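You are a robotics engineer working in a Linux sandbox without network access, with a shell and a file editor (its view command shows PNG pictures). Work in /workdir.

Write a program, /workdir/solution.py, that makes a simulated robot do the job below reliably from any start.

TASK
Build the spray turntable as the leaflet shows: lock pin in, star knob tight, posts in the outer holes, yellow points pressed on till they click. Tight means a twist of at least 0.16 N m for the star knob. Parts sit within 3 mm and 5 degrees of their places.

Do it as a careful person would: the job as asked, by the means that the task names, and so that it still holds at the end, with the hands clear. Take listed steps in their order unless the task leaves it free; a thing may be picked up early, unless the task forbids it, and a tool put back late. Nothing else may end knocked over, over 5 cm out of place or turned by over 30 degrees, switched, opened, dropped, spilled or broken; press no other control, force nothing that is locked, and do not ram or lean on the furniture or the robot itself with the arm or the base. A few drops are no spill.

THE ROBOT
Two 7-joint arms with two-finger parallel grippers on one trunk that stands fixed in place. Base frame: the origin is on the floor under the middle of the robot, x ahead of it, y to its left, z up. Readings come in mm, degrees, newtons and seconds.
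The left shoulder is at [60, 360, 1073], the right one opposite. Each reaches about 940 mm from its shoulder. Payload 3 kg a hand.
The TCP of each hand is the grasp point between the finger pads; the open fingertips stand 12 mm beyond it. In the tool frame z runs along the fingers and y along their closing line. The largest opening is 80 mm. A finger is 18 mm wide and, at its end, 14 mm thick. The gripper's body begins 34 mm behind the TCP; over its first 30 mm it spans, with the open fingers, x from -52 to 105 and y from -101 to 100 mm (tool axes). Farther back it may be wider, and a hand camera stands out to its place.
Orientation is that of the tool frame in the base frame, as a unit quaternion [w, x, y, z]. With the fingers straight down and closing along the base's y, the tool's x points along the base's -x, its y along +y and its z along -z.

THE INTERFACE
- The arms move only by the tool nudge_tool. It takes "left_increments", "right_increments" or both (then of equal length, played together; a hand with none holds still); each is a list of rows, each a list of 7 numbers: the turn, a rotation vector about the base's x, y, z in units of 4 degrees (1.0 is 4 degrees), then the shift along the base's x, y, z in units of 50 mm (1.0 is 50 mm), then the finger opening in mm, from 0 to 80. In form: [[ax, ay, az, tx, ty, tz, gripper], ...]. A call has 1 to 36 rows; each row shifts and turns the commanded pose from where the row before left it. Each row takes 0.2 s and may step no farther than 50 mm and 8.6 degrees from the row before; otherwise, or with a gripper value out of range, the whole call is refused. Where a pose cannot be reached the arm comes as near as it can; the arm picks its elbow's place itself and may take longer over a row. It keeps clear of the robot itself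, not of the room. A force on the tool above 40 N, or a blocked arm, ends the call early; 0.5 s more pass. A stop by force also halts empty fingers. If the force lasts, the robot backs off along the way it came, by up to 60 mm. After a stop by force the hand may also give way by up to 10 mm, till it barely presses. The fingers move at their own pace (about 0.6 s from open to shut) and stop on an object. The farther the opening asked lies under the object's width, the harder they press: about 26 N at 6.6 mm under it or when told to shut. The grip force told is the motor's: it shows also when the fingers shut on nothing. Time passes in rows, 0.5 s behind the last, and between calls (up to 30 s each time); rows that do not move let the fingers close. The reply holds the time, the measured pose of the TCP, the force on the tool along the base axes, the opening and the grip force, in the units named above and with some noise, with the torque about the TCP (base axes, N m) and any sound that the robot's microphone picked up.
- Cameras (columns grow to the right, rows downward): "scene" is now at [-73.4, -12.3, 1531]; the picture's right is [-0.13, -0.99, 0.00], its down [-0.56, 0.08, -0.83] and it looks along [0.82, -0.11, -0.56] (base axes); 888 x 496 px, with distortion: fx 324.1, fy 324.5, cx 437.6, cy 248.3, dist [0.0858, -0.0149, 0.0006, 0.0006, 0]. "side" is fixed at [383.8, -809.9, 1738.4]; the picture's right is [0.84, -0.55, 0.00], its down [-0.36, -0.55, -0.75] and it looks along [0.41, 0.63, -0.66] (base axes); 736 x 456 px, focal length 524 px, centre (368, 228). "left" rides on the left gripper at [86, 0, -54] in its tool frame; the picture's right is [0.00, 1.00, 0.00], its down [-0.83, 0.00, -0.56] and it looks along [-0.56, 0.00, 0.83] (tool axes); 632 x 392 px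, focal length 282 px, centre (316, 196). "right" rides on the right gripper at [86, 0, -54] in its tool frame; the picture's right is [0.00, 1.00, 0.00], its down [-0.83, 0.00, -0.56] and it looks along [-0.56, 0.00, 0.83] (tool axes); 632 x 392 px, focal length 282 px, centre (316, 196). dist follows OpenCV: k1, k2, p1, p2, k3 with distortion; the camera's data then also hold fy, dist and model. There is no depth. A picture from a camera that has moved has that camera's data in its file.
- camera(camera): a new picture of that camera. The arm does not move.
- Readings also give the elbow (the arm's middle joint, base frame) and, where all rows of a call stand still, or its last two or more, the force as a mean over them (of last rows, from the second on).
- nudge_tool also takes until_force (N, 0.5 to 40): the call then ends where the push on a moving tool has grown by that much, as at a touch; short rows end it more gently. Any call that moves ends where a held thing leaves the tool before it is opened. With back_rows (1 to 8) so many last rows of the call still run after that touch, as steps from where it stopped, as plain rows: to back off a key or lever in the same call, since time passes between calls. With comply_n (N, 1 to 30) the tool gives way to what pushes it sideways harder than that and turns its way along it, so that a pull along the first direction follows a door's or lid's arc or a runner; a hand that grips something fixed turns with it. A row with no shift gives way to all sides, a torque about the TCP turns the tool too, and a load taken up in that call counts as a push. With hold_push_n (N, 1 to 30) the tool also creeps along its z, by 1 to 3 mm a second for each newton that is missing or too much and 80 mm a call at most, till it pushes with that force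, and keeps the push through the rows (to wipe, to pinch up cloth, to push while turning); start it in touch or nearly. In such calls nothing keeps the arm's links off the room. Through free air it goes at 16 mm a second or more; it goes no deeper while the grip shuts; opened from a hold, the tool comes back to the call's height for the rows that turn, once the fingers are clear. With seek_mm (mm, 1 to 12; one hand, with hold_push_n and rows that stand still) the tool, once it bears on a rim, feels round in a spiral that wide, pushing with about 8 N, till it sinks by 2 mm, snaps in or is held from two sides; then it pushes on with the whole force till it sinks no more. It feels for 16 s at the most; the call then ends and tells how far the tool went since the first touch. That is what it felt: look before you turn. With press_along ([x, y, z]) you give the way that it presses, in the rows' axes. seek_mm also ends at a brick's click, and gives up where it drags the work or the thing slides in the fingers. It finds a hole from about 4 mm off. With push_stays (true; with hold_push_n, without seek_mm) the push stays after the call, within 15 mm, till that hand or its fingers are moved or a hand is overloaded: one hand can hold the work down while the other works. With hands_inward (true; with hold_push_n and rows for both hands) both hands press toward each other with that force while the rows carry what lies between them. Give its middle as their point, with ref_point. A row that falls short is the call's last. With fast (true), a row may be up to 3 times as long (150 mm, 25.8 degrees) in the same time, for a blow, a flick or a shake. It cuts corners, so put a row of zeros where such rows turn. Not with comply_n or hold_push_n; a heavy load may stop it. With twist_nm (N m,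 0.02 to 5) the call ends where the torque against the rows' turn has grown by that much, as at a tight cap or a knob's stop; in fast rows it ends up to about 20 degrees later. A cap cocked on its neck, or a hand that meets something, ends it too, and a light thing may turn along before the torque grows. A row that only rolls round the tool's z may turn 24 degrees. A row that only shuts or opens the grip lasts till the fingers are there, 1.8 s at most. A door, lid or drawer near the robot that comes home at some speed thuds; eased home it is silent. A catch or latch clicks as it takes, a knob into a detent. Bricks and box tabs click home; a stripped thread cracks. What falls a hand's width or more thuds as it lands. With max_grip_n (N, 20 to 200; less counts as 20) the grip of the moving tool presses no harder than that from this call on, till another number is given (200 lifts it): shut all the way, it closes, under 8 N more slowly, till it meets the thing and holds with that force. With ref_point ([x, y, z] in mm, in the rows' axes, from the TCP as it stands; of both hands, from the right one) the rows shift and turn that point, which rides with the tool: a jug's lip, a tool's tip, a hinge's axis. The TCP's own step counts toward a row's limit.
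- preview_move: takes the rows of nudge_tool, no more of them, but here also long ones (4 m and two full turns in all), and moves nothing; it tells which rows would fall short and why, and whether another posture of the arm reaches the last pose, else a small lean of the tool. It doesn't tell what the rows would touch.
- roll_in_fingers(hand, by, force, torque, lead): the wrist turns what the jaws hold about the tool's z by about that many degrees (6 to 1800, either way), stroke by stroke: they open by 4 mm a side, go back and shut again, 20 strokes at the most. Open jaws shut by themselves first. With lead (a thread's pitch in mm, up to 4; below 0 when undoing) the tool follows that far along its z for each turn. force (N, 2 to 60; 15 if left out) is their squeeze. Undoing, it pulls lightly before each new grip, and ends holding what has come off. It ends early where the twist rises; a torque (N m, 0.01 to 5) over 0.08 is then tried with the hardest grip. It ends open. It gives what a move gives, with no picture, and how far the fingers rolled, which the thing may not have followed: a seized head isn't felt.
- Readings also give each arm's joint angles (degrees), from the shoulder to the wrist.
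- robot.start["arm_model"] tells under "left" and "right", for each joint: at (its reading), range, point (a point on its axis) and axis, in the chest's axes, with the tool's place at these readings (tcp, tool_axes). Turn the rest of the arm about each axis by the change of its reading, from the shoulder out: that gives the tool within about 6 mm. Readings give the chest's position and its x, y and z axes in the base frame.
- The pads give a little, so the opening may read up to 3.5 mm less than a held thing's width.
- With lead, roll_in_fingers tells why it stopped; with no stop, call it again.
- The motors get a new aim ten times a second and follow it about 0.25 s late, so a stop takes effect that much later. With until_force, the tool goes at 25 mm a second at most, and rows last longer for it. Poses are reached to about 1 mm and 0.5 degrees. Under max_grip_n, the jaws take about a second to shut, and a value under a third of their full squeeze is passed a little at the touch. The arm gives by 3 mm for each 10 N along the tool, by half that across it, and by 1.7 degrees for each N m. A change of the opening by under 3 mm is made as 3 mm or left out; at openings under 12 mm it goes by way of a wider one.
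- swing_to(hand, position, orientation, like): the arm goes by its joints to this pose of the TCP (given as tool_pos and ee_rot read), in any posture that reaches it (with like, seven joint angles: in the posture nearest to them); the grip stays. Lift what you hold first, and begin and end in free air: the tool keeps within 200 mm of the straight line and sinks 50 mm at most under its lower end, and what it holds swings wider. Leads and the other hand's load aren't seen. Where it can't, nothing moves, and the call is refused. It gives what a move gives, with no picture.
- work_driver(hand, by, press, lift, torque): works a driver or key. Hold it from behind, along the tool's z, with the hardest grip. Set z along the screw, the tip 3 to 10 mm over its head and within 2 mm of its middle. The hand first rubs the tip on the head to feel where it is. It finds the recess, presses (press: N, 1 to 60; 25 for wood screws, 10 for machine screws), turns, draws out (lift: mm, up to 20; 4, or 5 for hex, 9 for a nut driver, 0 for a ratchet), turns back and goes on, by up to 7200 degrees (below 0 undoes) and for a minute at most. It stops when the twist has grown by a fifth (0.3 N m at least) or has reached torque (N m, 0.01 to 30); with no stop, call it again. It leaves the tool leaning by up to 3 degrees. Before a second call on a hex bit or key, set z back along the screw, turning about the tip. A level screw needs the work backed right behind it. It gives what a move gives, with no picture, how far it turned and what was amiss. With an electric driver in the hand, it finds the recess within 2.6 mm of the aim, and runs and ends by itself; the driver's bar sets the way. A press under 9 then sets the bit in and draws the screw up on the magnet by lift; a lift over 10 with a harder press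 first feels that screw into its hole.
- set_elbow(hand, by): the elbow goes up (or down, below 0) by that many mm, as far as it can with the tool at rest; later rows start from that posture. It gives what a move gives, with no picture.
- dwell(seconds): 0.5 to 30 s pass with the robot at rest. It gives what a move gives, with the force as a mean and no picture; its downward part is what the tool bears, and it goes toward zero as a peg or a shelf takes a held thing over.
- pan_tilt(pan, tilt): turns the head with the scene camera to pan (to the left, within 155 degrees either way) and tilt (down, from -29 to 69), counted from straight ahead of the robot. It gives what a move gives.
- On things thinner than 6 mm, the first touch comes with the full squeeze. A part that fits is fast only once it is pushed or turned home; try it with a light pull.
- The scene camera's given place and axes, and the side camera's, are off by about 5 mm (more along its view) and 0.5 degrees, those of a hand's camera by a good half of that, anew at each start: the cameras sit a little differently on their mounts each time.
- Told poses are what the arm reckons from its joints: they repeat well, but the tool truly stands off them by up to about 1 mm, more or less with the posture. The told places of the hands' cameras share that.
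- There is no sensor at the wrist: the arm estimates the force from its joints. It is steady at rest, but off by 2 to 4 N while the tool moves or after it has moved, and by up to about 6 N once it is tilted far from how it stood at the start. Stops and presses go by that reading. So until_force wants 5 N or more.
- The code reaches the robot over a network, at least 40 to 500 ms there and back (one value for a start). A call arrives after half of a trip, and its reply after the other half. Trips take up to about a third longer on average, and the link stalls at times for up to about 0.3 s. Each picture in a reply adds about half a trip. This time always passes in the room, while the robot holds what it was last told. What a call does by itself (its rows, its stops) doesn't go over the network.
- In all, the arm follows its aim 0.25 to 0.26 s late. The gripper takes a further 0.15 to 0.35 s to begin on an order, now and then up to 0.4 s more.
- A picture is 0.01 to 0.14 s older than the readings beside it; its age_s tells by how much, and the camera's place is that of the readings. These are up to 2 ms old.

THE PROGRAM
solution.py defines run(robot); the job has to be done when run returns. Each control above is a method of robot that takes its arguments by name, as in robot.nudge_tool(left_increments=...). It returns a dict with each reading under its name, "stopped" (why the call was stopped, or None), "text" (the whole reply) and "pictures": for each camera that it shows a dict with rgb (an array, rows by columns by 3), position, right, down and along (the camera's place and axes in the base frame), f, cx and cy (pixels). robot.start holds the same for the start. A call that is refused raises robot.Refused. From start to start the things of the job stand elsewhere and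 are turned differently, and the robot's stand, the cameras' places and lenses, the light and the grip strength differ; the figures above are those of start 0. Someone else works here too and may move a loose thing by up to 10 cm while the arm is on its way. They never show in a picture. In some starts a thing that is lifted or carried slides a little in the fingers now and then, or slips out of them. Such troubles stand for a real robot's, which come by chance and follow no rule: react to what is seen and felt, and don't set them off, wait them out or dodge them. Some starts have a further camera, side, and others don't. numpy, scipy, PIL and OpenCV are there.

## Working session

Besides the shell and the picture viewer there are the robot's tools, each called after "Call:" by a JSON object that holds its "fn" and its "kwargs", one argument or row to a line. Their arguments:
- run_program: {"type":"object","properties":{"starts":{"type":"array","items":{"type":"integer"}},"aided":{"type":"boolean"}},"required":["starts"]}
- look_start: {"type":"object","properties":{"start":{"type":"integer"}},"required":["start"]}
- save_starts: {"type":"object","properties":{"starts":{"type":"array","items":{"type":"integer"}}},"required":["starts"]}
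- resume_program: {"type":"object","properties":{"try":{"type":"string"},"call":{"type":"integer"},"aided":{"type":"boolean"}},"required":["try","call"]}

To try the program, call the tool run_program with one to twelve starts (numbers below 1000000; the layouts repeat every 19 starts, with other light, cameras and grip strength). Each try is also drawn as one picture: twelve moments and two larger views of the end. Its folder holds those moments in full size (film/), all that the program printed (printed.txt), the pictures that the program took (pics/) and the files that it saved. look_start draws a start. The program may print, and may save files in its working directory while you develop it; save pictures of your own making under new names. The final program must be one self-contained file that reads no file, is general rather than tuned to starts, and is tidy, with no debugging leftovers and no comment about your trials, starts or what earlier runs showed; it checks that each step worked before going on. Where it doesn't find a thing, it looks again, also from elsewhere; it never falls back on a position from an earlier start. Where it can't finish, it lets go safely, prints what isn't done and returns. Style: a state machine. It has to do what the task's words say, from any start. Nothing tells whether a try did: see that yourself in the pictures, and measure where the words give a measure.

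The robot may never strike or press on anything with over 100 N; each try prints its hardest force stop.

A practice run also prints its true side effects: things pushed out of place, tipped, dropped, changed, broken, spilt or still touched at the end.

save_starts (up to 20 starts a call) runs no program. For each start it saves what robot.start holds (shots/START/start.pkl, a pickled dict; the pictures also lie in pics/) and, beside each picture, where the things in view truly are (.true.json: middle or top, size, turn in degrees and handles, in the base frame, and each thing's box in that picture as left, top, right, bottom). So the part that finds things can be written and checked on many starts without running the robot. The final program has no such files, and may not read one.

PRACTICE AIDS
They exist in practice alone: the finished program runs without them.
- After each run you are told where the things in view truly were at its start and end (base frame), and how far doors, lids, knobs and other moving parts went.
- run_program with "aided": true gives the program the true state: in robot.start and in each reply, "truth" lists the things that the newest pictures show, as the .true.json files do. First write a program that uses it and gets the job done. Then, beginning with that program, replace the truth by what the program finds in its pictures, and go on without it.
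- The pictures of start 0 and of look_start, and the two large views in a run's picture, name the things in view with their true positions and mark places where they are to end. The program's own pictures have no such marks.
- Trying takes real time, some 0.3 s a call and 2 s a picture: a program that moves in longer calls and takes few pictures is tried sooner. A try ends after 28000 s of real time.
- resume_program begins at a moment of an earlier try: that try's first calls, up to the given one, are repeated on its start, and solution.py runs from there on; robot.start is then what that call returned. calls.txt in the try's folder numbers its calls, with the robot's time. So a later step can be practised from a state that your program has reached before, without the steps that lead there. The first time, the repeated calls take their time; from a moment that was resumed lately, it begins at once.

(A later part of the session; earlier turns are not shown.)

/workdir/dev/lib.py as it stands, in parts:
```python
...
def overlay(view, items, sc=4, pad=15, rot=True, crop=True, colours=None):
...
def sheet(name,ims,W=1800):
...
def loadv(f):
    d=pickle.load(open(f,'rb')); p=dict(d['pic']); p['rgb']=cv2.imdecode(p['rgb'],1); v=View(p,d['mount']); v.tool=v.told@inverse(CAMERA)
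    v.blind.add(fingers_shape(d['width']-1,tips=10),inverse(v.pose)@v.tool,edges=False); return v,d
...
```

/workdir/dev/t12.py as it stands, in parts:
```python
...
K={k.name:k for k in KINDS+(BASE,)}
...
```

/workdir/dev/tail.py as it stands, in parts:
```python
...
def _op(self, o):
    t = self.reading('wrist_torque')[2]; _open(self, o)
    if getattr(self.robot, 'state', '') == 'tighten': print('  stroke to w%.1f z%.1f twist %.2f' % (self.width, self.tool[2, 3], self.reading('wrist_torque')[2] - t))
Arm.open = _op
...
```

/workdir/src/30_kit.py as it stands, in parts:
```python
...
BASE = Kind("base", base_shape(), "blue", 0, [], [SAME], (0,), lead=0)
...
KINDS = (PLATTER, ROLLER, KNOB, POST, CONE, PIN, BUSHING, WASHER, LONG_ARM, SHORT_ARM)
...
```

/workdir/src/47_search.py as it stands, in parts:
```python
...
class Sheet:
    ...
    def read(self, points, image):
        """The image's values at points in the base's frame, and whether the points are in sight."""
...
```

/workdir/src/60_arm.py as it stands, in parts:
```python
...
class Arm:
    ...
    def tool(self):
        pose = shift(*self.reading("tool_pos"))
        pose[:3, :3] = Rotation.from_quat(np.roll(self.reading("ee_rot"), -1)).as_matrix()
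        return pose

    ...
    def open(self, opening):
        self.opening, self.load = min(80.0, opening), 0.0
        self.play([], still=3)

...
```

```bash
cd /workdir; cat > dev/t14.py <<'EOF'
exec(open('/workdir/dev/lib.py').read())
# t14.py RUN:n ... : whole pictures with all known parts drawn in
ims=[]; K={k.name:k for k in KINDS+(BASE,)}
for a in sys.argv[1:]:
    R,n=a.split(':'); fs=sorted(glob.glob(f'/workdir/runs/{R}/v*.pkl'),key=lambda f:abs(int(f.split('/v')[-1][:-4])-int(n)))
    v,d=loadv(fs[0]); it=[(K[k].shape,p) for k,p in d['parts'] if k==d['kind'] or d['kind'] is None and k!='base']
    if d['held'] is not None: it=[(K[d['kind']].shape,v.tool@d['held'])]
    v.rgb=255*(v.rgb/255)**0.75
    ims.append(cv2.resize(overlay(v,it,sc=2,crop=False)[0:600,180:1080],(750,500),interpolation=cv2.INTER_AREA))
sheet('a',ims,W=1500)
EOF
python3 dev/t14.py 018_start39:843 018_start39:855 018_start46:84 018_start46:101 018_start52:259 018_start52:270; grep -A6 "^\[80 " runs/018_start46/log.txt | cut -c1-100 | tail -2; sed -n '/^ *8[0-6]\b/p' runs/018_start46/calls.txt | cut -c1-150
```

```text
[86 t133 c0.0] release 
      pic 90
80 124.3 s nudge_tool
81 124.4 s camera
82 125.6 s nudge_tool
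83 128.6 s nudge_tool
84 130.2 s nudge_tool
85 131.3 s nudge_tool
86 132.7 s nudge_tool
```

View /workdir/pics/a.png

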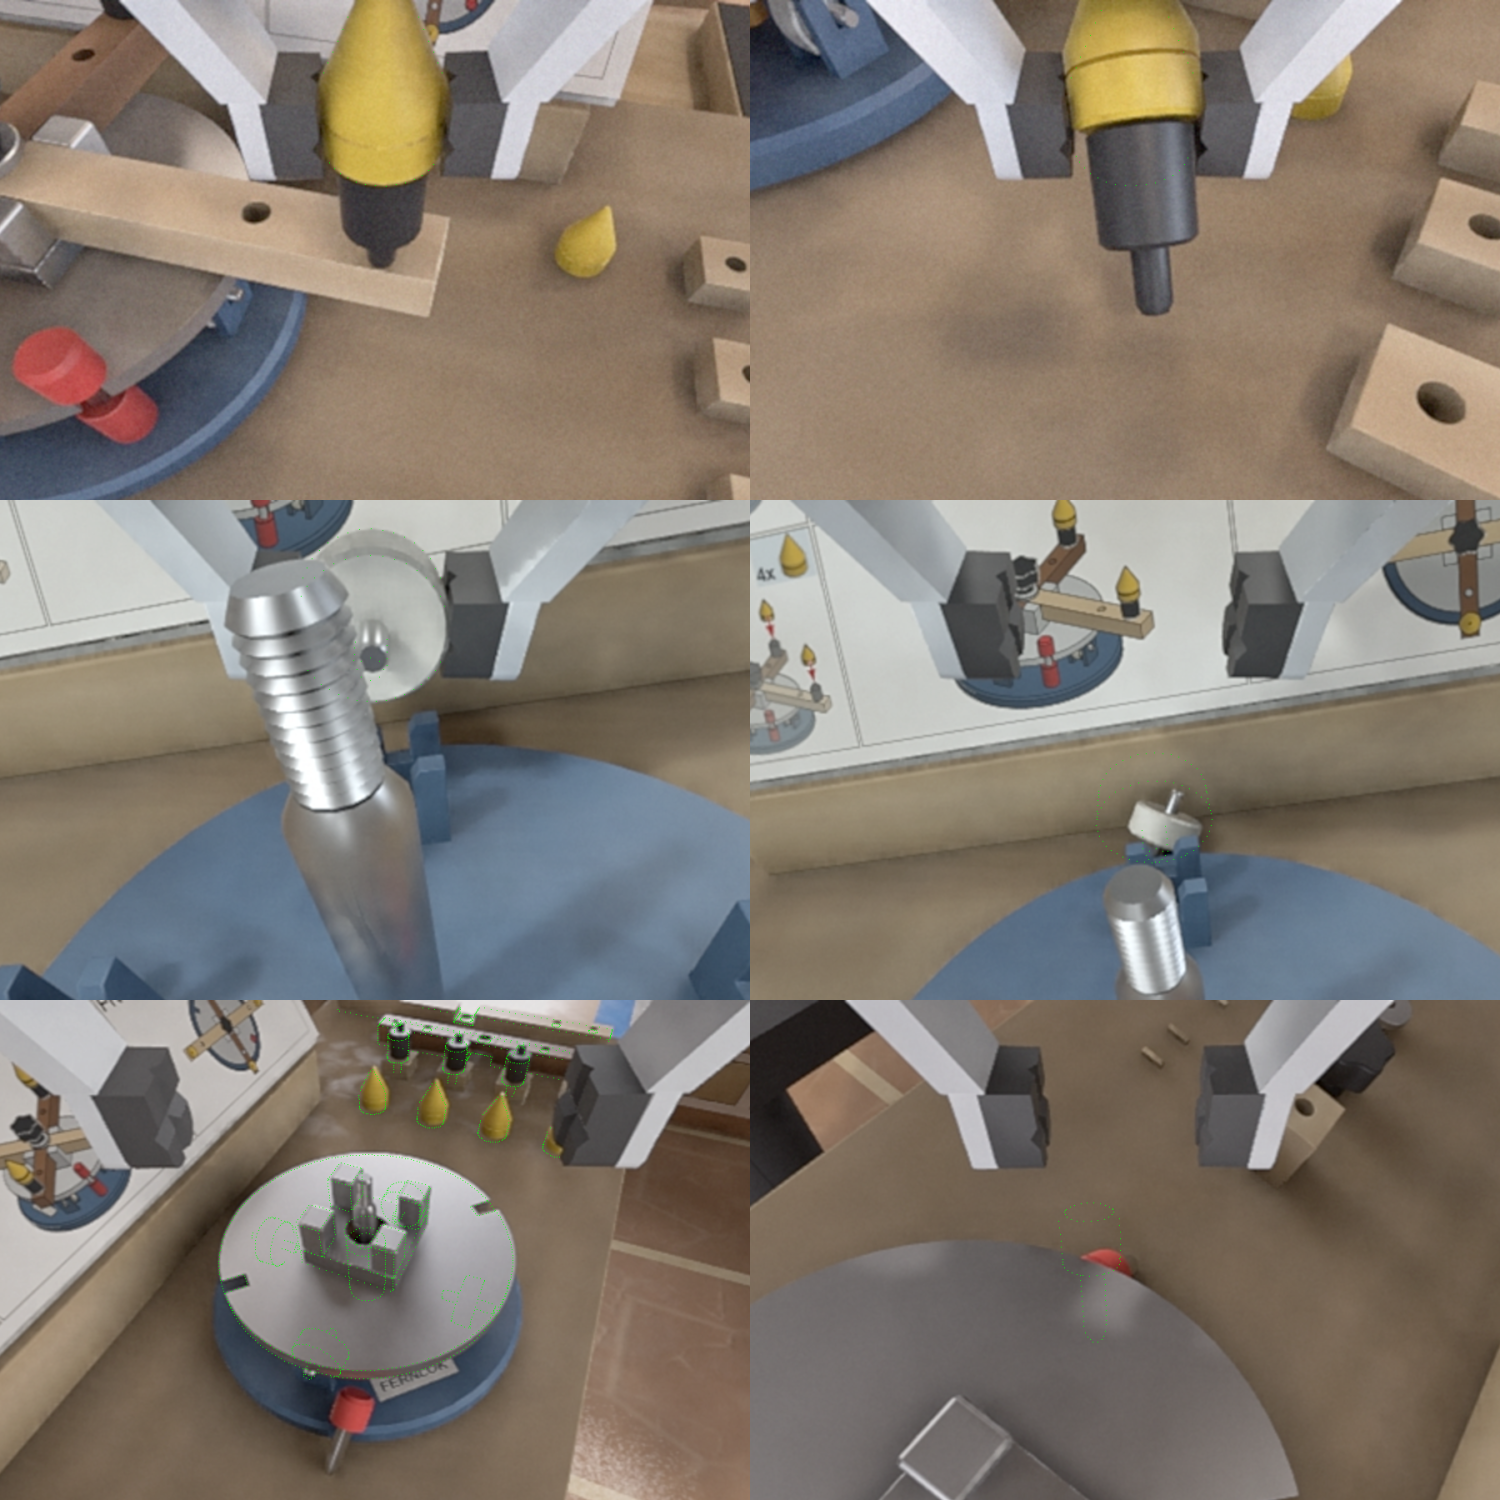

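```bash
cd /workdir; grep -A400 "== star knob" runs/018_start43/log.txt | grep -v "pic\|sight_\|JOINTS" | grep -B42 -m1 "^tighten:" | grep "stroke\|==\|insert" | cut -c1-110 | awk '{printf "%s | ", $0}' | sed 's/  stroke to//g' | cut -c1-1300; echo; grep "sight_host\|\] choose ==" runs/018_start43/log.txt | sed -n '/lock pin/,/star knob/p' | awk '{printf "%s | ", $0}' | sed 's/ *sight_host//g; s/cost[^|]*|//g; s/  */ /g; s/r \[ *-*0\. *-*0\. /r[/g' | cut -c1-1500; echo; grep -B8 -m1 "6.1 mm short" /tmp/l39 | cut -c1-140
```

```text
 w49.8 z1091.3 twist -0.08 |  w50.4 z1090.4 twist -0.04 |  w49.8 z1090.4 twist -0.04 |  w49.8 z1089.3 twist -0.10 |  w50.4 z1090.0 twist -0.12 |  w49.8 z1090.6 twist -0.10 |  w50.1 z1089.6 twist -0.11 |  w50.1 z1089.2 twist -0.03 |  w49.5 z1090.7 twist -0.17 |  w50.4 z1090.6 twist -0.11 |  w50.4 z1090.6 twist -0.11 |  w50.1 z1090.4 twist -0.08 |  w50.4 z1090.5 twist -0.08 |  w49.8 z1090.7 twist -0.15 |  w49.8 z1090.5 twist -0.11 |  w49.8 z1090.0 twist -0.19 |  w49.5 z1090.7 twist -0.12 |  w50.1 z1090.4 twist -0.17 |  w50.4 z1090.4 twist -0.16 |  w49.8 z1090.7 twist -0.02 |  w50.1 z1090.4 twist -0.11 |  w50.1 z1090.9 twist -0.09 |  w50.4 z1090.8 twist -0.17 |  w49.8 z1090.6 twist -0.11 |  w50.1 z1090.6 twist -0.18 |  w50.1 z1091.2 twist -0.20 |  w50.1 z1090.4 twist -0.18 |  w50.1 z1090.7 twist -0.22 |  w49.8 z1090.3 twist -0.18 |  w50.4 z1090.1 twist -0.11 |  w50.4 z1090.8 twist -0.33 |  w49.8 z1089.7 twist -0.01 |  w50.1 z1090.4 twist -0.20 |  w49.5 z1090.2 twist -0.15 |  w50.4 z1090.6 twist -0.21 |  w50.4 z1090.4 twist -0.13 |  w50.1 z1090.1 twist -0.19 |  w49.8 z1090.6 twist -0.21 |  w50.4 z1090.9 twist -0.19 |  w49.5 z1089.7 twist -0.15 |  w50.1 z1089.7 twist -0.10 |  w49.5 z1090.1 twist -0.21 | 

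[225 t362 c0.4] choose == lock pin in: right q0.38 d [-0.58 -2.32 -0.11] r[-0.2] | q0.16 d [-0.88 -1.4 -0.08] r[0.07] | q0.38 d [-0.8 -2.28 -0.13] r[-0.32] | q0.39 d [-1.02 -2.04 -0.12] r[-0.23] | q0.22 d [ 0.14 -1.07 -0.03] r[-0.03] | q0.25 d [ 0.28 -1.12 -0. ] r[-0.14] | q0.36 d [-0.86 -2.16 -0.1 ] r[-0.3] | q0.24 d [ 0.1 -0.76 -0.01] r[-0.07] | q0.24 d [ 0.46 -0.84 -0.01] r[-0.11] | [314 t515 c0.3] choose == lock pin in: left [347 t568 c0.3] choose == lock pin in: left [380 t609 c0.3] choose == lock pin in: left q0.77 d [-0.22 0.19 -0.03] r[0.66] | q0.74 d [-0.43 -0.1 -0.03] r[0.19] | q0.79 d [-0.42 -0.09 -0.03] r[0.16] | q0.80 d [-0.54 0.1 -0.03] r[0.2] | q0.73 d [-0.28 -0.07 -0.03] r[0.81] | q0.76 d [-0.38 0.03 -0.03] r[0.16] | q0.76 d [-0.53 -0.22 -0.03] r[0.26] | [432 t711 c0.1] choose == long arm in the hub: right q0.43 d [ 0.9 -0.21 0.45] r[-2.03] | q0.44 d [ 1.06 -0.75 0.6 ] r[-0.28] | [460 t758 c0.2] choose == short arm in the hub: right q0.39 d [ 0.49 -1.18 0.32] r[0.18] | q0.35 d [ 2.89 -0.56 0.08] r[0.61] | q0.36 d [ 0.01 -0.74 0.24] r[-0.33] | [494 t821 c0.2] choose == washer on the spindle: left q0.75 d [0.63 0.15 0.01] r[0.] | q0.56 d [ 0.53 -0.18 0.01] r[0.] | [521 t860 c0.5] choose == star knob tight: left 

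 sight_host q0.65 d [4.36 1.38 0. ] r [ 0. -0. 0.]
 sight_held q0.74 d [0.02 0.04 0.03] r [ 0. -0.04 0. ]
 sight_host q0.58 d [ 4.38 1.2 -0. ] r [ 0. -0. 0.]
[713 t1473 c0.2] align inhand [-2.9 -0.04 1.24 0.08 1.18 -0. ] seat [ 4.38 1.2 -0. ]
 #714 ["row 10 (right hand): TOUCH; "] [607.6, 96.4, 1100.4] [-1.3, -0.5, 0.1]
 #715 SEEK ['the right : [-5.9, -3.3, 0.1]'] [601.7, 93.1, 1100.1] [0.3, 0.3, 7.9]
 sight_held q0.65 d [ 0.01 0.16 -0.13] r [ 0.13 -0.11 0. ]
 sight_held q0.72 d [ 0.74 0.68 -0.25] r [ 2.21 -2.43 0. ]
the point stopped 6.1 mm short of its seat
```

```bash
cd /workdir && wc -l src/* && cat src/70_job*
```

```text
   104 src/10_geometry.py
   156 src/20_shape.py
   263 src/30_kit.py
    41 src/35_hand.py
   135 src/40_vision.py
   113 src/45_finding.py
   265 src/47_search.py
   137 src/50_room.py
   174 src/55_plan.py
   115 src/60_arm.py
   541 src/70_job.py
  2044 total
# ----------------------------------------------------------------------------
# The job, as a state machine: each state is a method that returns the next one
# ----------------------------------------------------------------------------

class GiveUp(Exception):
    """The job cannot be finished."""


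class Job:
    MOST_TRIES, MOST_KNOCKS, MOST_TROUBLES = 14, 4, 40
    SEEN = 0.28

    def __init__(self, robot):
        self.robot = robot
        self.arms = [Arm(robot, "left"), Arm(robot, "right")]
        self.workers = []  # the arms whose cameras have seen the base
        self.parts, self.stands, self.steps = [], [], leaflet_steps(None)
        self.arm = self.base = None
        self.step = self.part = self.move = None
        self.held = None  # the held part's pose in the tool
        self.seat = self.goal = None  # as the hand's camera last showed them
        self.spot = None  # where trouble last arose
        self.grasps = []  # poses of the tool tried for this step
        self.surveys = self.inspections = self.troubles = self.knocks = self.presses = 0

    def run(self):
        state = self.find_base
        while state:
            try:
                state = state()
            except (Trouble, self.robot.Refused) as trouble:
                print(f"{state.__name__}: {trouble}")
                self.troubles += 1
                if self.troubles > self.MOST_TROUBLES + 3:
                    break
                state = self.finish if self.troubles > self.MOST_TROUBLES or not self.arm else self.recover
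            except GiveUp as reason:
                print(f"giving up: {reason}")
                state = self.finish
        left = [step.name for step in self.steps if step.part is None]
        print("not done: " + "; ".join(left) if left else "the turntable is built")

    # --- what is known of the bench ------------------------------------------

    def things(self, but=()):
        parts = [(part.kind.shape, part.pose) for part in self.parts if part not in but]
        return [(LEAFLET, self.base.pose)] + self.stands + parts

    def room(self, but=()):
        return Room(self.base.pose, self.things(but))

    def loose(self, kind):
        return [part for part in self.parts if part.kind is kind and part.host is None]

    def missing(self, kind):
        return sum(step.kind is kind and step.part is None for step in self.steps) - len(self.loose(kind))

    def mount(self, step, part, place):
        """Counts a step as done; place is its seat as seen together with the part."""
        turned = 0 if part.kind.is_round else yaw_of(inverse(place) @ part.pose)
        part.host, part.local, step.part = step.host.part, step.home @ turn(z=turned), part
        self.grasps, self.presses = [], 0
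        print(f"done: {step.name}")

    def unmount(self, step):
        """Counts a step, and those that rest on it, as not done."""
        for undone in [other for other in self.steps if other.host is step and other.part] + [step]:
            undone.part.local, undone.part.host, undone.part = undone.part.pose, None, None

    def is_screwed_on(self, part):
        return part is not None and part.kind is KNOB and any(step.threaded for step in self.steps)

    def sight_host(self, views, host, cargo=()):
        """The host's pose as these pictures show it, or None; its own turn is kept."""
        around = self.things([host, self.part]) + list(cargo)
        starts = grid() if host is self.base or host.kind.is_round else grid(rz=(-1.5, 0, 1.5))
        pose, share = refine(views, host.kind.shape, host.pose, (1, 1, 0.1, 0.01, 0.01, 1), around, starts=starts)
        if share < self.SEEN or gap(pose, host.pose) > 8:
            return None
        if host is not self.base and not host.kind.is_round:
            host.local = host.local @ turn(z=wrap(yaw_of(pose) - yaw_of(host.pose)))
        return pose

    def sight_held(self, view):
        """Updates the held part's pose in the tool; False if it is not seen there."""
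        shape, pose, around = self.part.kind.shape, view.tool @ self.held, self.things([self.part])
        found, share = refine([view], shape, pose, (0.5, 0.5, 0.5, 0.2, 1, 0.2), around, view.tool, (4,) + FINE)
        near, far = grid((-4, 0, 4), z=(-4, 0, 4), ry=(-8, 0, 8)), grid((-8, 0, 8), z=(-6, 0, 6), ry=range(-40, 41, 10))
        for starts, enough in ((near, 0.7), (far, 0.45)):
            if share < enough:
                slid = refine([view], shape, pose, (5, 0.5, 5, 0.5, 10, 0.5), around, view.tool, starts=starts)
                found, share = slid if slid[1] > max(1.15 * share, share + 0.08, 0.44) else (found, share)
        if share > self.SEEN:
            self.held = inverse(view.tool) @ found
        return share > self.SEEN

    def planner_in_hand(self):
        """A planner for the held part, with the grip as it is now."""
        self.move.grip = Grip(inverse(self.held), self.move.grip.width)
        return Planner([self.arm], self.room([self.part]), self.part.kind, [self.move.grip])

    # --- ways of the arms ----------------------------------------------------

    def park(self, arm):
        spot = arm.reach.shoulder + (330, 0.2 * arm.reach.shoulder[1], 240)
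        pose = shift(*spot) @ leaning(heading(spot - arm.reach.shoulder), (0, 0))
        if gap(arm.aim, pose) > 30 and self.base:
            arm.travel(self.room(), pose)
        elif gap(arm.aim, pose) > 30:
            arm.glide(raised(pose, max(arm.aim[2, 3] - pose[2, 3], 0)), 30.0)
        if arm.is_wound_up():
            arm.unwind()

    def look_at(self, arm, target, yaw, distance, opening=80):
        if arm.is_wound_up():
            self.park(arm)
        room = self.room()
        pose, _ = viewpoints(arm.reach, room, target, yaw, distance)
        arm.travel(room, pose, opening)
        arm.play([], still=1)
        return arm.look()

    def look_around(self, target, yaws, distance):
        """Pictures of a point from these yaws, counted from the base's, by the arm that has it easiest."""
        self.use(min(self.workers, key=lambda arm: self.strain_of_look(arm, target, distance) - (arm is self.arm) / 2))
        return [self.look_at(self.arm, target, yaw_of(self.base.pose) + yaw, distance) for yaw in yaws]

    def strain_of_look(self, arm, target, distance):
        return viewpoints(arm.reach, self.room(), target, heading(target - arm.reach.shoulder), distance)[1]

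    def use(self, arm):
        """Makes way for an arm."""
        if arm is not self.arm:
            self.park(self.arms[1 - self.arms.index(arm)])
            self.arm = arm
        if arm.is_wound_up():
            self.park(arm)

    # --- states: finding -----------------------------------------------------

    def find_base(self):
        def pictures():
            yield self.robot.start["pictures"]
            for arm in self.arms:
                self.park(arm)
            for pan, tilt in itertools.product((0, -40, 40, -80, 80), (35, 55)):
                self.robot.pan_tilt(pan=pan, tilt=tilt)
                yield self.robot.camera(camera="scene")["pictures"]

        for some in pictures():
            pose = spot_base([View(picture) for picture in some.values()])
            if pose is not None:
                self.base = Part(BASE, pose)
                self.parts, self.steps = [self.base], leaflet_steps(self.base)
                return self.find_cameras
        raise GiveUp("the blue base is nowhere in view")

    def find_cameras(self):
        """Finds how the hands' cameras sit and where exactly the base is; an arm that is too far off stays parked."""
        for arm, sway in itertools.product(self.arms[::-1], (0, 20, -20)):
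            target = carry(self.base.pose, 25 * UP)
            easiest = min(self.strain_of_look(other, target, 230) for other in self.arms)
            if arm.mount is not None or self.strain_of_look(arm, target, 230) > easiest + 2.5:
                continue
            self.use(arm)
            out = heading(target - arm.reach.shoulder) + sway
            plan = ((0, 320, 80), (65, 240, 80), (0, 230, 30), (-65, 240, 55))
            shots = [(self.look_at(arm, target, out + yaw, far, opening), arm.width) for yaw, far, opening in plan]
            mount, pose, share = calibrate(shots, self.base.pose)
            if share > self.SEEN + 0.05:
                seen_before = any(other.mount is not None for other in self.arms)
                self.base.local, arm.mount = blend(pose, self.base.pose, 0.5 * seen_before), mount
            elif (pose := spot_base([view for view, _ in shots])) is not None:
                self.base.local = pose
        self.workers = [arm for arm in self.arms if arm.mount is not None]
        if not self.workers:
            raise GiveUp("the hands' cameras do not show the base")
        return self.survey

    def survey(self):
        """Looks for the loose parts: round the spot of the last trouble, else over the whole board."""
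        sway = (0, 25, -25, 45, -45)[self.surveys % 5]
        self.surveys += 1
        spot, self.spot, self.part = self.spot, None, None
        views = [] if spot is None else self.look_around(spot, (sway / 2 - 55, sway / 2, sway / 2 + 55), 250)
        for side in (1, -1) if spot is None else ():
            spots = [(50, 320, -20), (-30, 310, 0), (0, 230, 25)] + [(0, 70, -30), (-40, 70, 40)] * (self.surveys > 1)
            for x, y, yaw in spots:
                views += self.look_around(carry(self.base.pose, (x, y * side, 10)), [yaw * side + sway], 280)
        self.recognise(views)
        lost = any(self.missing(kind) for kind in KINDS)
        return self.survey if lost and (spot is not None or self.surveys == 1) else self.choose

    def recognise(self, views):
        """Brings the list of loose parts up to date."""
        before = [part for part in self.parts if part is not self.base and part.host is None]
        search = Search(views, self.base.pose, self.things(before))
        for part in before:
            in_doubt = search.shows(part.middle) and not self.is_screwed_on(part)
            found = search.confirm(part.kind, part.pose) if in_doubt else Find(1.0, part.pose)
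            if found:
                part.local = found.pose
                search.accept(part.kind, found)
            else:
                self.parts.remove(part)
        for kind in KINDS:
            for step in self.steps:
                if step.kind is kind and step.begun and step.part is None and step.host.part and self.missing(kind):
                    self.note(kind, search.at_seat(kind, step.final))
            self.note(kind, search.find(kind, self.missing(kind)))

    def note(self, kind, finds):
        for found in finds:
            self.parts.append(Part(kind, found.pose))
            stand = raised(found.pose, -kind.raised)
            if found.on_stand and all(gap(stand, other) > 15 for _, other in self.stands):
                self.stands.append((kind.stand, stand))
            if kind is ROLLER and self.surveys == 1:
                self.stands.append((CHOCKS, shift(*found.pose[:2, 3], self.base.pose[2, 3])))

    def choose(self):
        """Takes the next step of the leaflet and plans a move for it; of like parts, one that fell goes first."""
        self.part = self.held = None
        self.step = first = next((step for step in self.steps if step.part is None), None)
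        if first is None:
            return self.inspect
        first.tries, self.knocks = first.tries + 1, 0
        if first.tries > self.MOST_TRIES:
            raise GiveUp(f"{first.name} did not work in {self.MOST_TRIES} tries")
        steps = [step for step in self.steps if step.kind is first.kind and step.part is None]
        parts = self.loose(first.kind)
        planners = {part: Planner(self.workers, self.room([part]), part.kind, tried=self.grasps) for part in parts}
        for step, part in itertools.product(steps, parts):
            to_secure = step.kind in (KNOB, CONE) and not step.secured
            if not to_secure and step.holds(part.pose, 2.5):
                self.mount(step, part, step.final)
                return self.choose
            if to_secure and step.holds(part.pose, 11):
                seat = planners[part].seat(step, np.inf, part.pose)
                self.step, self.part, self.move = step, part, planners[part].cheapest(seat, [seat])
                return self.approach if self.move.arm else self.survey
        fallen = [part for part in parts if self.has_fallen(part)]
        choices = [(fallen, steps), (parts, steps[:1]), (parts, steps[1:])]
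        for (some, seats), limit in itertools.product(choices, (7, 14, 200)):
            for part in some if seats else ():
                move = planners[part].to_seat(part.pose, seats, limit)
                if move.arm:
                    self.step, self.part, self.move, limit = move.step or first, part, move, move.cost
            if self.part:
                return self.approach
        self.part = parts[first.tries % len(parts)] if parts else None
        return self.drag if parts else self.survey

    def has_fallen(self, part):
        upright = abs(part.pose[2, 2]) < 0.2 if part.kind is ROLLER else part.pose[2, 2] > 0.98
        return not upright or gap(part.pose, self.base.pose) < BASE_RADIUS + 60

    # --- states: bringing a part to its seat -----------------------------------

    def approach(self):
        """Looks at the part once more from just above it."""
        arm, part, move = self.move.arm, self.part, self.move
        self.use(arm)
        part.local, self.seat = move.source, self.step.place
        tool, opening = part.pose @ move.grip.pose, move.grip.width + OPEN_BY
        if self.room([part]).lift(tool, hand_points(opening, 1, 2.5))[0] > 0:
            opening = move.grip.width + LET_GO_BY
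        if move.step and part.kind is PLATTER:
            arm.travel(self.room(), raised(move.goal @ move.grip.pose, part.kind.lead + 10), opening)
            host = self.sight_host([arm.look()], self.base, [(part.kind.shape, part.pose)])
            self.seat = self.seat if host is None else host @ self.step.seat
        arm.travel(self.room(), raised(tool, LOOK_FROM), opening)
        views, around = [arm.look()], self.things([part])
        if self.is_screwed_on(part):
            pose, _ = refine(views, KNOB.shape, part.pose, (0.5, 0.5, 1, 0.01, 0.01, 9), around, starts=KNOB.doubts)
        else:
            pose, share = refine(views, part.kind.shape, part.pose, LEVEL, around, starts=grid((-3, 0, 3), (-3, 0, 3)))
            if share < self.SEEN + 0.07:
                raise Trouble(f"the {part.kind.name} is not where it was")
        part.local = pose
        return self.grasp

    def grasp(self):
        arm, part = self.arm, self.part
        tool = part.pose @ self.move.grip.pose
        self.grasps.append(tool)
        arm.settle(raised(tool, arm.aim[2, 3] - tool[2, 3]), 0.7)
        for force in (9, 12):
            if not arm.glide(raised(tool, 0.5), 4.0, until_force=force):
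                break
        if arm.tool[2, 3] - tool[2, 3] > 3.5:
            raise Trouble("the fingers met something on the way down")
        arm.settle(raised(tool, max(arm.aim[2, 3] - tool[2, 3] - 0.5, 0)), 0.5)
        leeway, self.step.threaded = 3 * self.is_screwed_on(part), False
        arm.shut(self.move.grip.width, leeway)
        self.held = inverse(self.move.grip.pose)
        if part.kind in (KNOB, CONE) and self.step.holds(part.pose, 11):
            return self.tighten if part.kind is KNOB else self.click
        return self.carry

    def carry(self):
        arm, kind = self.arm, self.part.kind
        cargo = carry(self.held, kind.shape.skin(10, 6))
        arm.glide(raised(arm.aim, 12), 4.0)
        arm.travel(self.room([self.part]), self.move.goal @ inverse(self.held), cargo=cargo)
        return self.align if self.move.step else self.set_down

    def align(self):
        """Sees the part in the fingers and its seat in one picture, and brings the one over the other."""
        arm, kind, step, move = self.arm, self.part.kind, self.step, self.move
        step.begun, view = True, arm.look()
        if not self.sight_held(view):
            arm.glide(raised(arm.aim, 35), still=2)
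            view = arm.look()
            if not self.sight_held(view):
                raise Trouble(f"the {kind.name} is not seen in the fingers")
        for _ in range(4):
            slid = move.grip.pose @ self.held
            if np.linalg.norm(slid[:3, 3]) > 4 or np.linalg.norm(rotation_between(SAME, slid)) > 6:
                seat = self.planner_in_hand().seat(step, np.inf)
                if np.isinf(seat.costs[0, 0]):
                    raise Trouble(f"the {kind.name} has slid too far in the fingers")
                move.goal = seat.poses[0, 0]
                return self.carry
            relative, host = inverse(step.place) @ move.goal, None
            if kind is not PLATTER:
                host = self.sight_host([view], step.host.part, [(kind.shape, view.tool @ self.held)])
            if host is None and kind is CONE and self.knocks:
                self.unmount(step.host)
                raise Trouble("the post is not seen in its hole")
            self.seat = self.seat if host is None else host @ step.seat
            self.goal = self.seat @ relative
            over = raised(self.goal, self.seat[2, 3] + kind.lead + 6 - self.goal[2, 3]) @ inverse(self.held)
            if gap(arm.tool, over) < 3 and np.linalg.norm(rotation_between(arm.tool, over)) < 3:
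                across = (0, -1.2, 1.2, -2.2, 2.2)[self.knocks] * unit(over[:3, 0] * (1, 1, 0))
                arm.settle(shift(*across) @ over)
                return self.insert
            arm.settle(raised(over, 4), 0.7)
            view = arm.look()
            self.sight_held(view)
        raise Trouble(f"the {kind.name} does not come to rest over its seat")

    def insert(self):
        """Lowers the part until it touches; where that is too early, feels for the way in."""
        arm, kind = self.arm, self.part.kind
        level = (self.goal @ inverse(self.held))[2, 3]
        drop = self.goal[2, 3] - self.seat[2, 3]
        for force, beyond in ((8, 3), (13, 5)):
            arm.glide(raised(arm.aim, level - arm.aim[2, 3] - beyond * (drop < 0.5)), 1.6, until_force=force)
            short = arm.tool[2, 3] - level
            if short < kind.slack or abs(short + drop - kind.lead) < 2.5:
                break
        if short > kind.slack or kind.catches:
            arm.play([], still=3, hold_push_n=10, seek_mm=4, press_along=[0, 0, -1])
        self.sight_held(arm.look())
        short = (arm.tool @ self.held)[2, 3] - self.goal[2, 3]
        if short < kind.slack + 1 or short + drop < kind.drop + 1:
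            return {KNOB: self.tighten, CONE: self.click}.get(kind, self.release)
        print(f"the {kind.name} stopped {short:.1f} mm short of its seat")
        arm.glide(raised(arm.aim, max(kind.lead + 10 - drop - short, 5)), 5.0)
        self.knocks += 1
        if self.knocks > self.MOST_KNOCKS:
            raise Trouble(f"the {kind.name} does not go home")
        return self.align

    def tighten(self):
        """Screws the knob down, stroke by stroke, until it resists with well over the twist asked for."""
        arm, room, width = self.arm, self.room([self.part]), self.move.grip.width
        knob, grip = arm.aim @ self.held, inverse(self.held)
        to_go = 360 * (arm.tool @ self.held - self.step.final)[2, 3] / THREAD_PITCH
        angles = np.arange(-240, 121, 10)
        tools = np.array([nudged(knob, 0, 0, 0, angle) @ grip for angle in angles])
        costs = arm.reach.strain(tools, room) + crowding(room, tools, width + OPEN_BY - LET_GO_BY, LET_GO_BY)
        easy = costs < OUT_OF_REACH
        low = max([angle for angle in angles[~easy] if angle < 0], default=-250) + 10
        high = min([angle for angle in angles[~easy] if angle > 0], default=130) - 10
        high = max(high, 0) // STROKE * STROKE
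        low = max(-STROKE * max(-low // STROKE, 1), high - 240)
        angle = turned = 0.0

        def way(start, end, sink):
            along = np.linspace(start, end, math.ceil(abs(end - start) / (6 if sink else 8.4)) + 1)[1:]
            return [nudged(knob, 0, 0, -THREAD_PITCH / 360 * (turned + sink * (start - a)), a) @ grip for a in along]

        for _ in range(120):
            stop = arm.play(way(angle, min(low, angle - 20), 1), still=1, twist_nm=0.35)
            reached = angle - 130 + wrap(yaw_of(arm.tool @ self.held) - yaw_of(knob) - angle + 130)
            turned += angle - reached
            loaded, on_tips = arm.reading("wrist_torque")[2], arm.width > 37.5
            arm.open(width + OPEN_BY)
            twisting = arm.reading("wrist_torque")[2] - loaded
            if stop and angle - reached < 25 and twisting > 0.28:
                print(f"the knob holds against {twisting:.2f} N m")
                self.step.secured = self.step.threaded = turned > to_go - 900
                return self.release
            if turned > to_go + 1600:
                break
            lobes = reached + on_tips * STROKE / 2
            angle = lobes + (high + 10 - lobes) // STROKE * STROKE
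            arm.play(way(reached, angle, 0), still=1)
            self.step.threaded = False
            arm.shut(width, leeway=3)
            self.step.threaded, self.part.local = turned > 540 or to_go < 1500, arm.tool @ self.held
        self.step.threaded = False
        raise Trouble("the knob does not get tight")

    def click(self):
        """Presses the point on until it snaps; one that stays silent under two firm presses was home before."""
        arm = self.arm
        arm.play([], still=2)
        rest = arm.reading("contact_force")[2]
        for _ in range(16):
            if "snap" in arm.sounds:
                break
            arm.glide(raised(arm.aim, -2), still=2)
            if arm.reading("contact_force")[2] - rest > 31:
                self.presses += 1
                break
        arm.glide(arm.tool, 4.0)
        self.step.secured = "snap" in arm.sounds or self.presses > 1
        if "snap" not in arm.sounds:
            print("the point did not click")
        return self.release

    def set_down(self):
        arm = self.arm
        planned = self.held
        self.sight_held(arm.look())
        tool = self.move.goal @ inverse(self.held)
        if self.room([self.part]).lift(tool, hand_points(round(arm.width), 0, 3))[0] > 0:
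            tool = self.move.goal @ inverse(planned)
        arm.settle(raised(tool, 14), 1.0)
        arm.glide(raised(tool, -4), 1.6, until_force=7)
        self.move.goal = arm.tool @ self.held
        return self.release

    def release(self):
        arm, part = self.arm, self.part
        part.local = self.move.goal
        if arm.load:
            arm.open(self.move.grip.width + LET_GO_BY)
        self.held = None
        arm.glide(raised(arm.aim, 15), 5.0)
        arm.glide(raised(arm.aim, LOOK_FROM - 20), still=2)
        if self.move.step:
            return self.verify
        self.spot = part.middle
        return self.survey

    def verify(self):
        """Checks in a picture that the part sits in its seat."""
        part, step = self.part, self.step
        views = [self.arm.look()]
        host = self.sight_host(views, step.host.part, [(part.kind.shape, step.final)])
        place = step.final if host is None else host @ step.home
        around = [(shape, place @ inverse(step.final) @ pose) for shape, pose in self.things([part])]
        pose, share = refine(views, part.kind.shape, place, (0.3, 0.3, 2, 1, 1, 3), around, place,
                             starts=part.kind.doubts if part.kind is KNOB else grid())
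        part.local = step.final @ inverse(place) @ pose
        home = share > self.SEEN + 0.07 and step.holds(part.pose, 2.5) or self.is_screwed_on(part)
        if not home or part.kind in (KNOB, CONE) and not step.secured:
            self.parts.remove(part)
            raise Trouble(f"the {part.kind.name} is not seen to be home")
        self.mount(step, part, step.final)
        return self.choose

    # --- states: trouble and the end -------------------------------------------

    def recover(self):
        """Frees the hand after trouble, and has the bench looked at again."""
        arm, part = self.arm, self.part
        on_thread = part is not None and part.kind is KNOB and self.held is not None and self.step.holds(
            arm.tool @ self.held, 9)
        if arm.load and not on_thread:
            return self.put_away
        if part is not None:
            self.spot = part.middle if self.held is None else arm.tool[:3, 3]
            self.spot = np.r_[self.spot[:2], self.base.pose[2, 3] + 20]
            if self.held is not None and part in self.parts and not self.is_screwed_on(part):
                self.parts.remove(part)
        self.part = self.held = None
        if arm.opening == 0:
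            arm.open(arm.width + LET_GO_BY)
        arm.glide(raised(arm.aim, 40), 6.0, until_force=15)
        return self.survey if self.workers else self.find_cameras

    def put_away(self):
        """Plans to lay a held part on the board, as it should lie if the hand can do that."""
        arm, kind, planner = self.arm, self.part.kind, self.planner_in_hand()
        now = arm.tool @ self.held
        now[:3, 3] = 0
        as_it_is = raised(now, -carry(now, kind.shape.corners())[:, 2].min())
        options = [(OUT_OF_REACH + 20, arm.tool @ self.held)]
        for penalty, rests in ((0, kind.rests[:1]), (8, [as_it_is]), (16, [raised(as_it_is, 6)])):
            for place in free_places(planner.room, kind, rests):
                station = planner.station(place, np.inf, LET_GO_BY)
                options.append((station.costs[0, 0] + penalty, station.poses[0, 0]))
        self.move.step, self.move.goal = None, min(options, key=lambda option: option[0])[1]
        return self.carry

    def drag(self):
        """Draws a part that no grasp suits into the open, under the tips of the shut fingers."""
        part = self.part
        arm, start, end = Planner(self.workers, self.room([part]), part.kind).drag(part.pose)
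        print(f"no grasp suits the {part.kind.name} as it lies")
        self.spot = part.middle
        if arm:
            self.use(arm)
            arm.travel(self.room(), raised(start, 15), 0)
            arm.settle(raised(start, 8), 0.7)
            arm.glide(raised(start, -4), 1.0, until_force=6)
            arm.glide(raised(end, arm.aim[2, 3] - end[2, 3] - 1.5), 3.0, until_force=15)
            arm.glide(raised(arm.aim, 30), 6.0)
        return self.survey

    def inspect(self):
        """Looks the finished turntable over; a part that is not in its seat is looked for and put on again."""
        self.inspections += 1
        views = self.look_around(carry(self.base.pose, 90 * UP), (-50, 0, 50), 290)
        for step in self.steps if self.inspections < 3 else ():
            if step.kind in (POST, CONE):
                pose, share = refine(views, step.kind.shape, step.final, (2, 2, 1, 1, 1, 1), self.things([step.part]))
                if share < self.SEEN or not alike(step.kind, pose, step.final, 5, 6):
                    print(f"{step.name}: it is not seen there any more")
                    self.unmount(step)
                    return self.survey
        return self.finish

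    def finish(self):
        """Lets go of anything still held, on whatever lies under it, and draws the hands back."""
        for arm in self.arms:
            if arm.load:
                arm.load = 0.0
                arm.glide(raised(arm.aim, self.base.pose[2, 3] - arm.aim[2, 3]), 3.0, until_force=8)
            if arm.opening == 0:
                arm.open(arm.width + LET_GO_BY)
            self.park(arm)


def run(robot):
    Job(robot).run()
```

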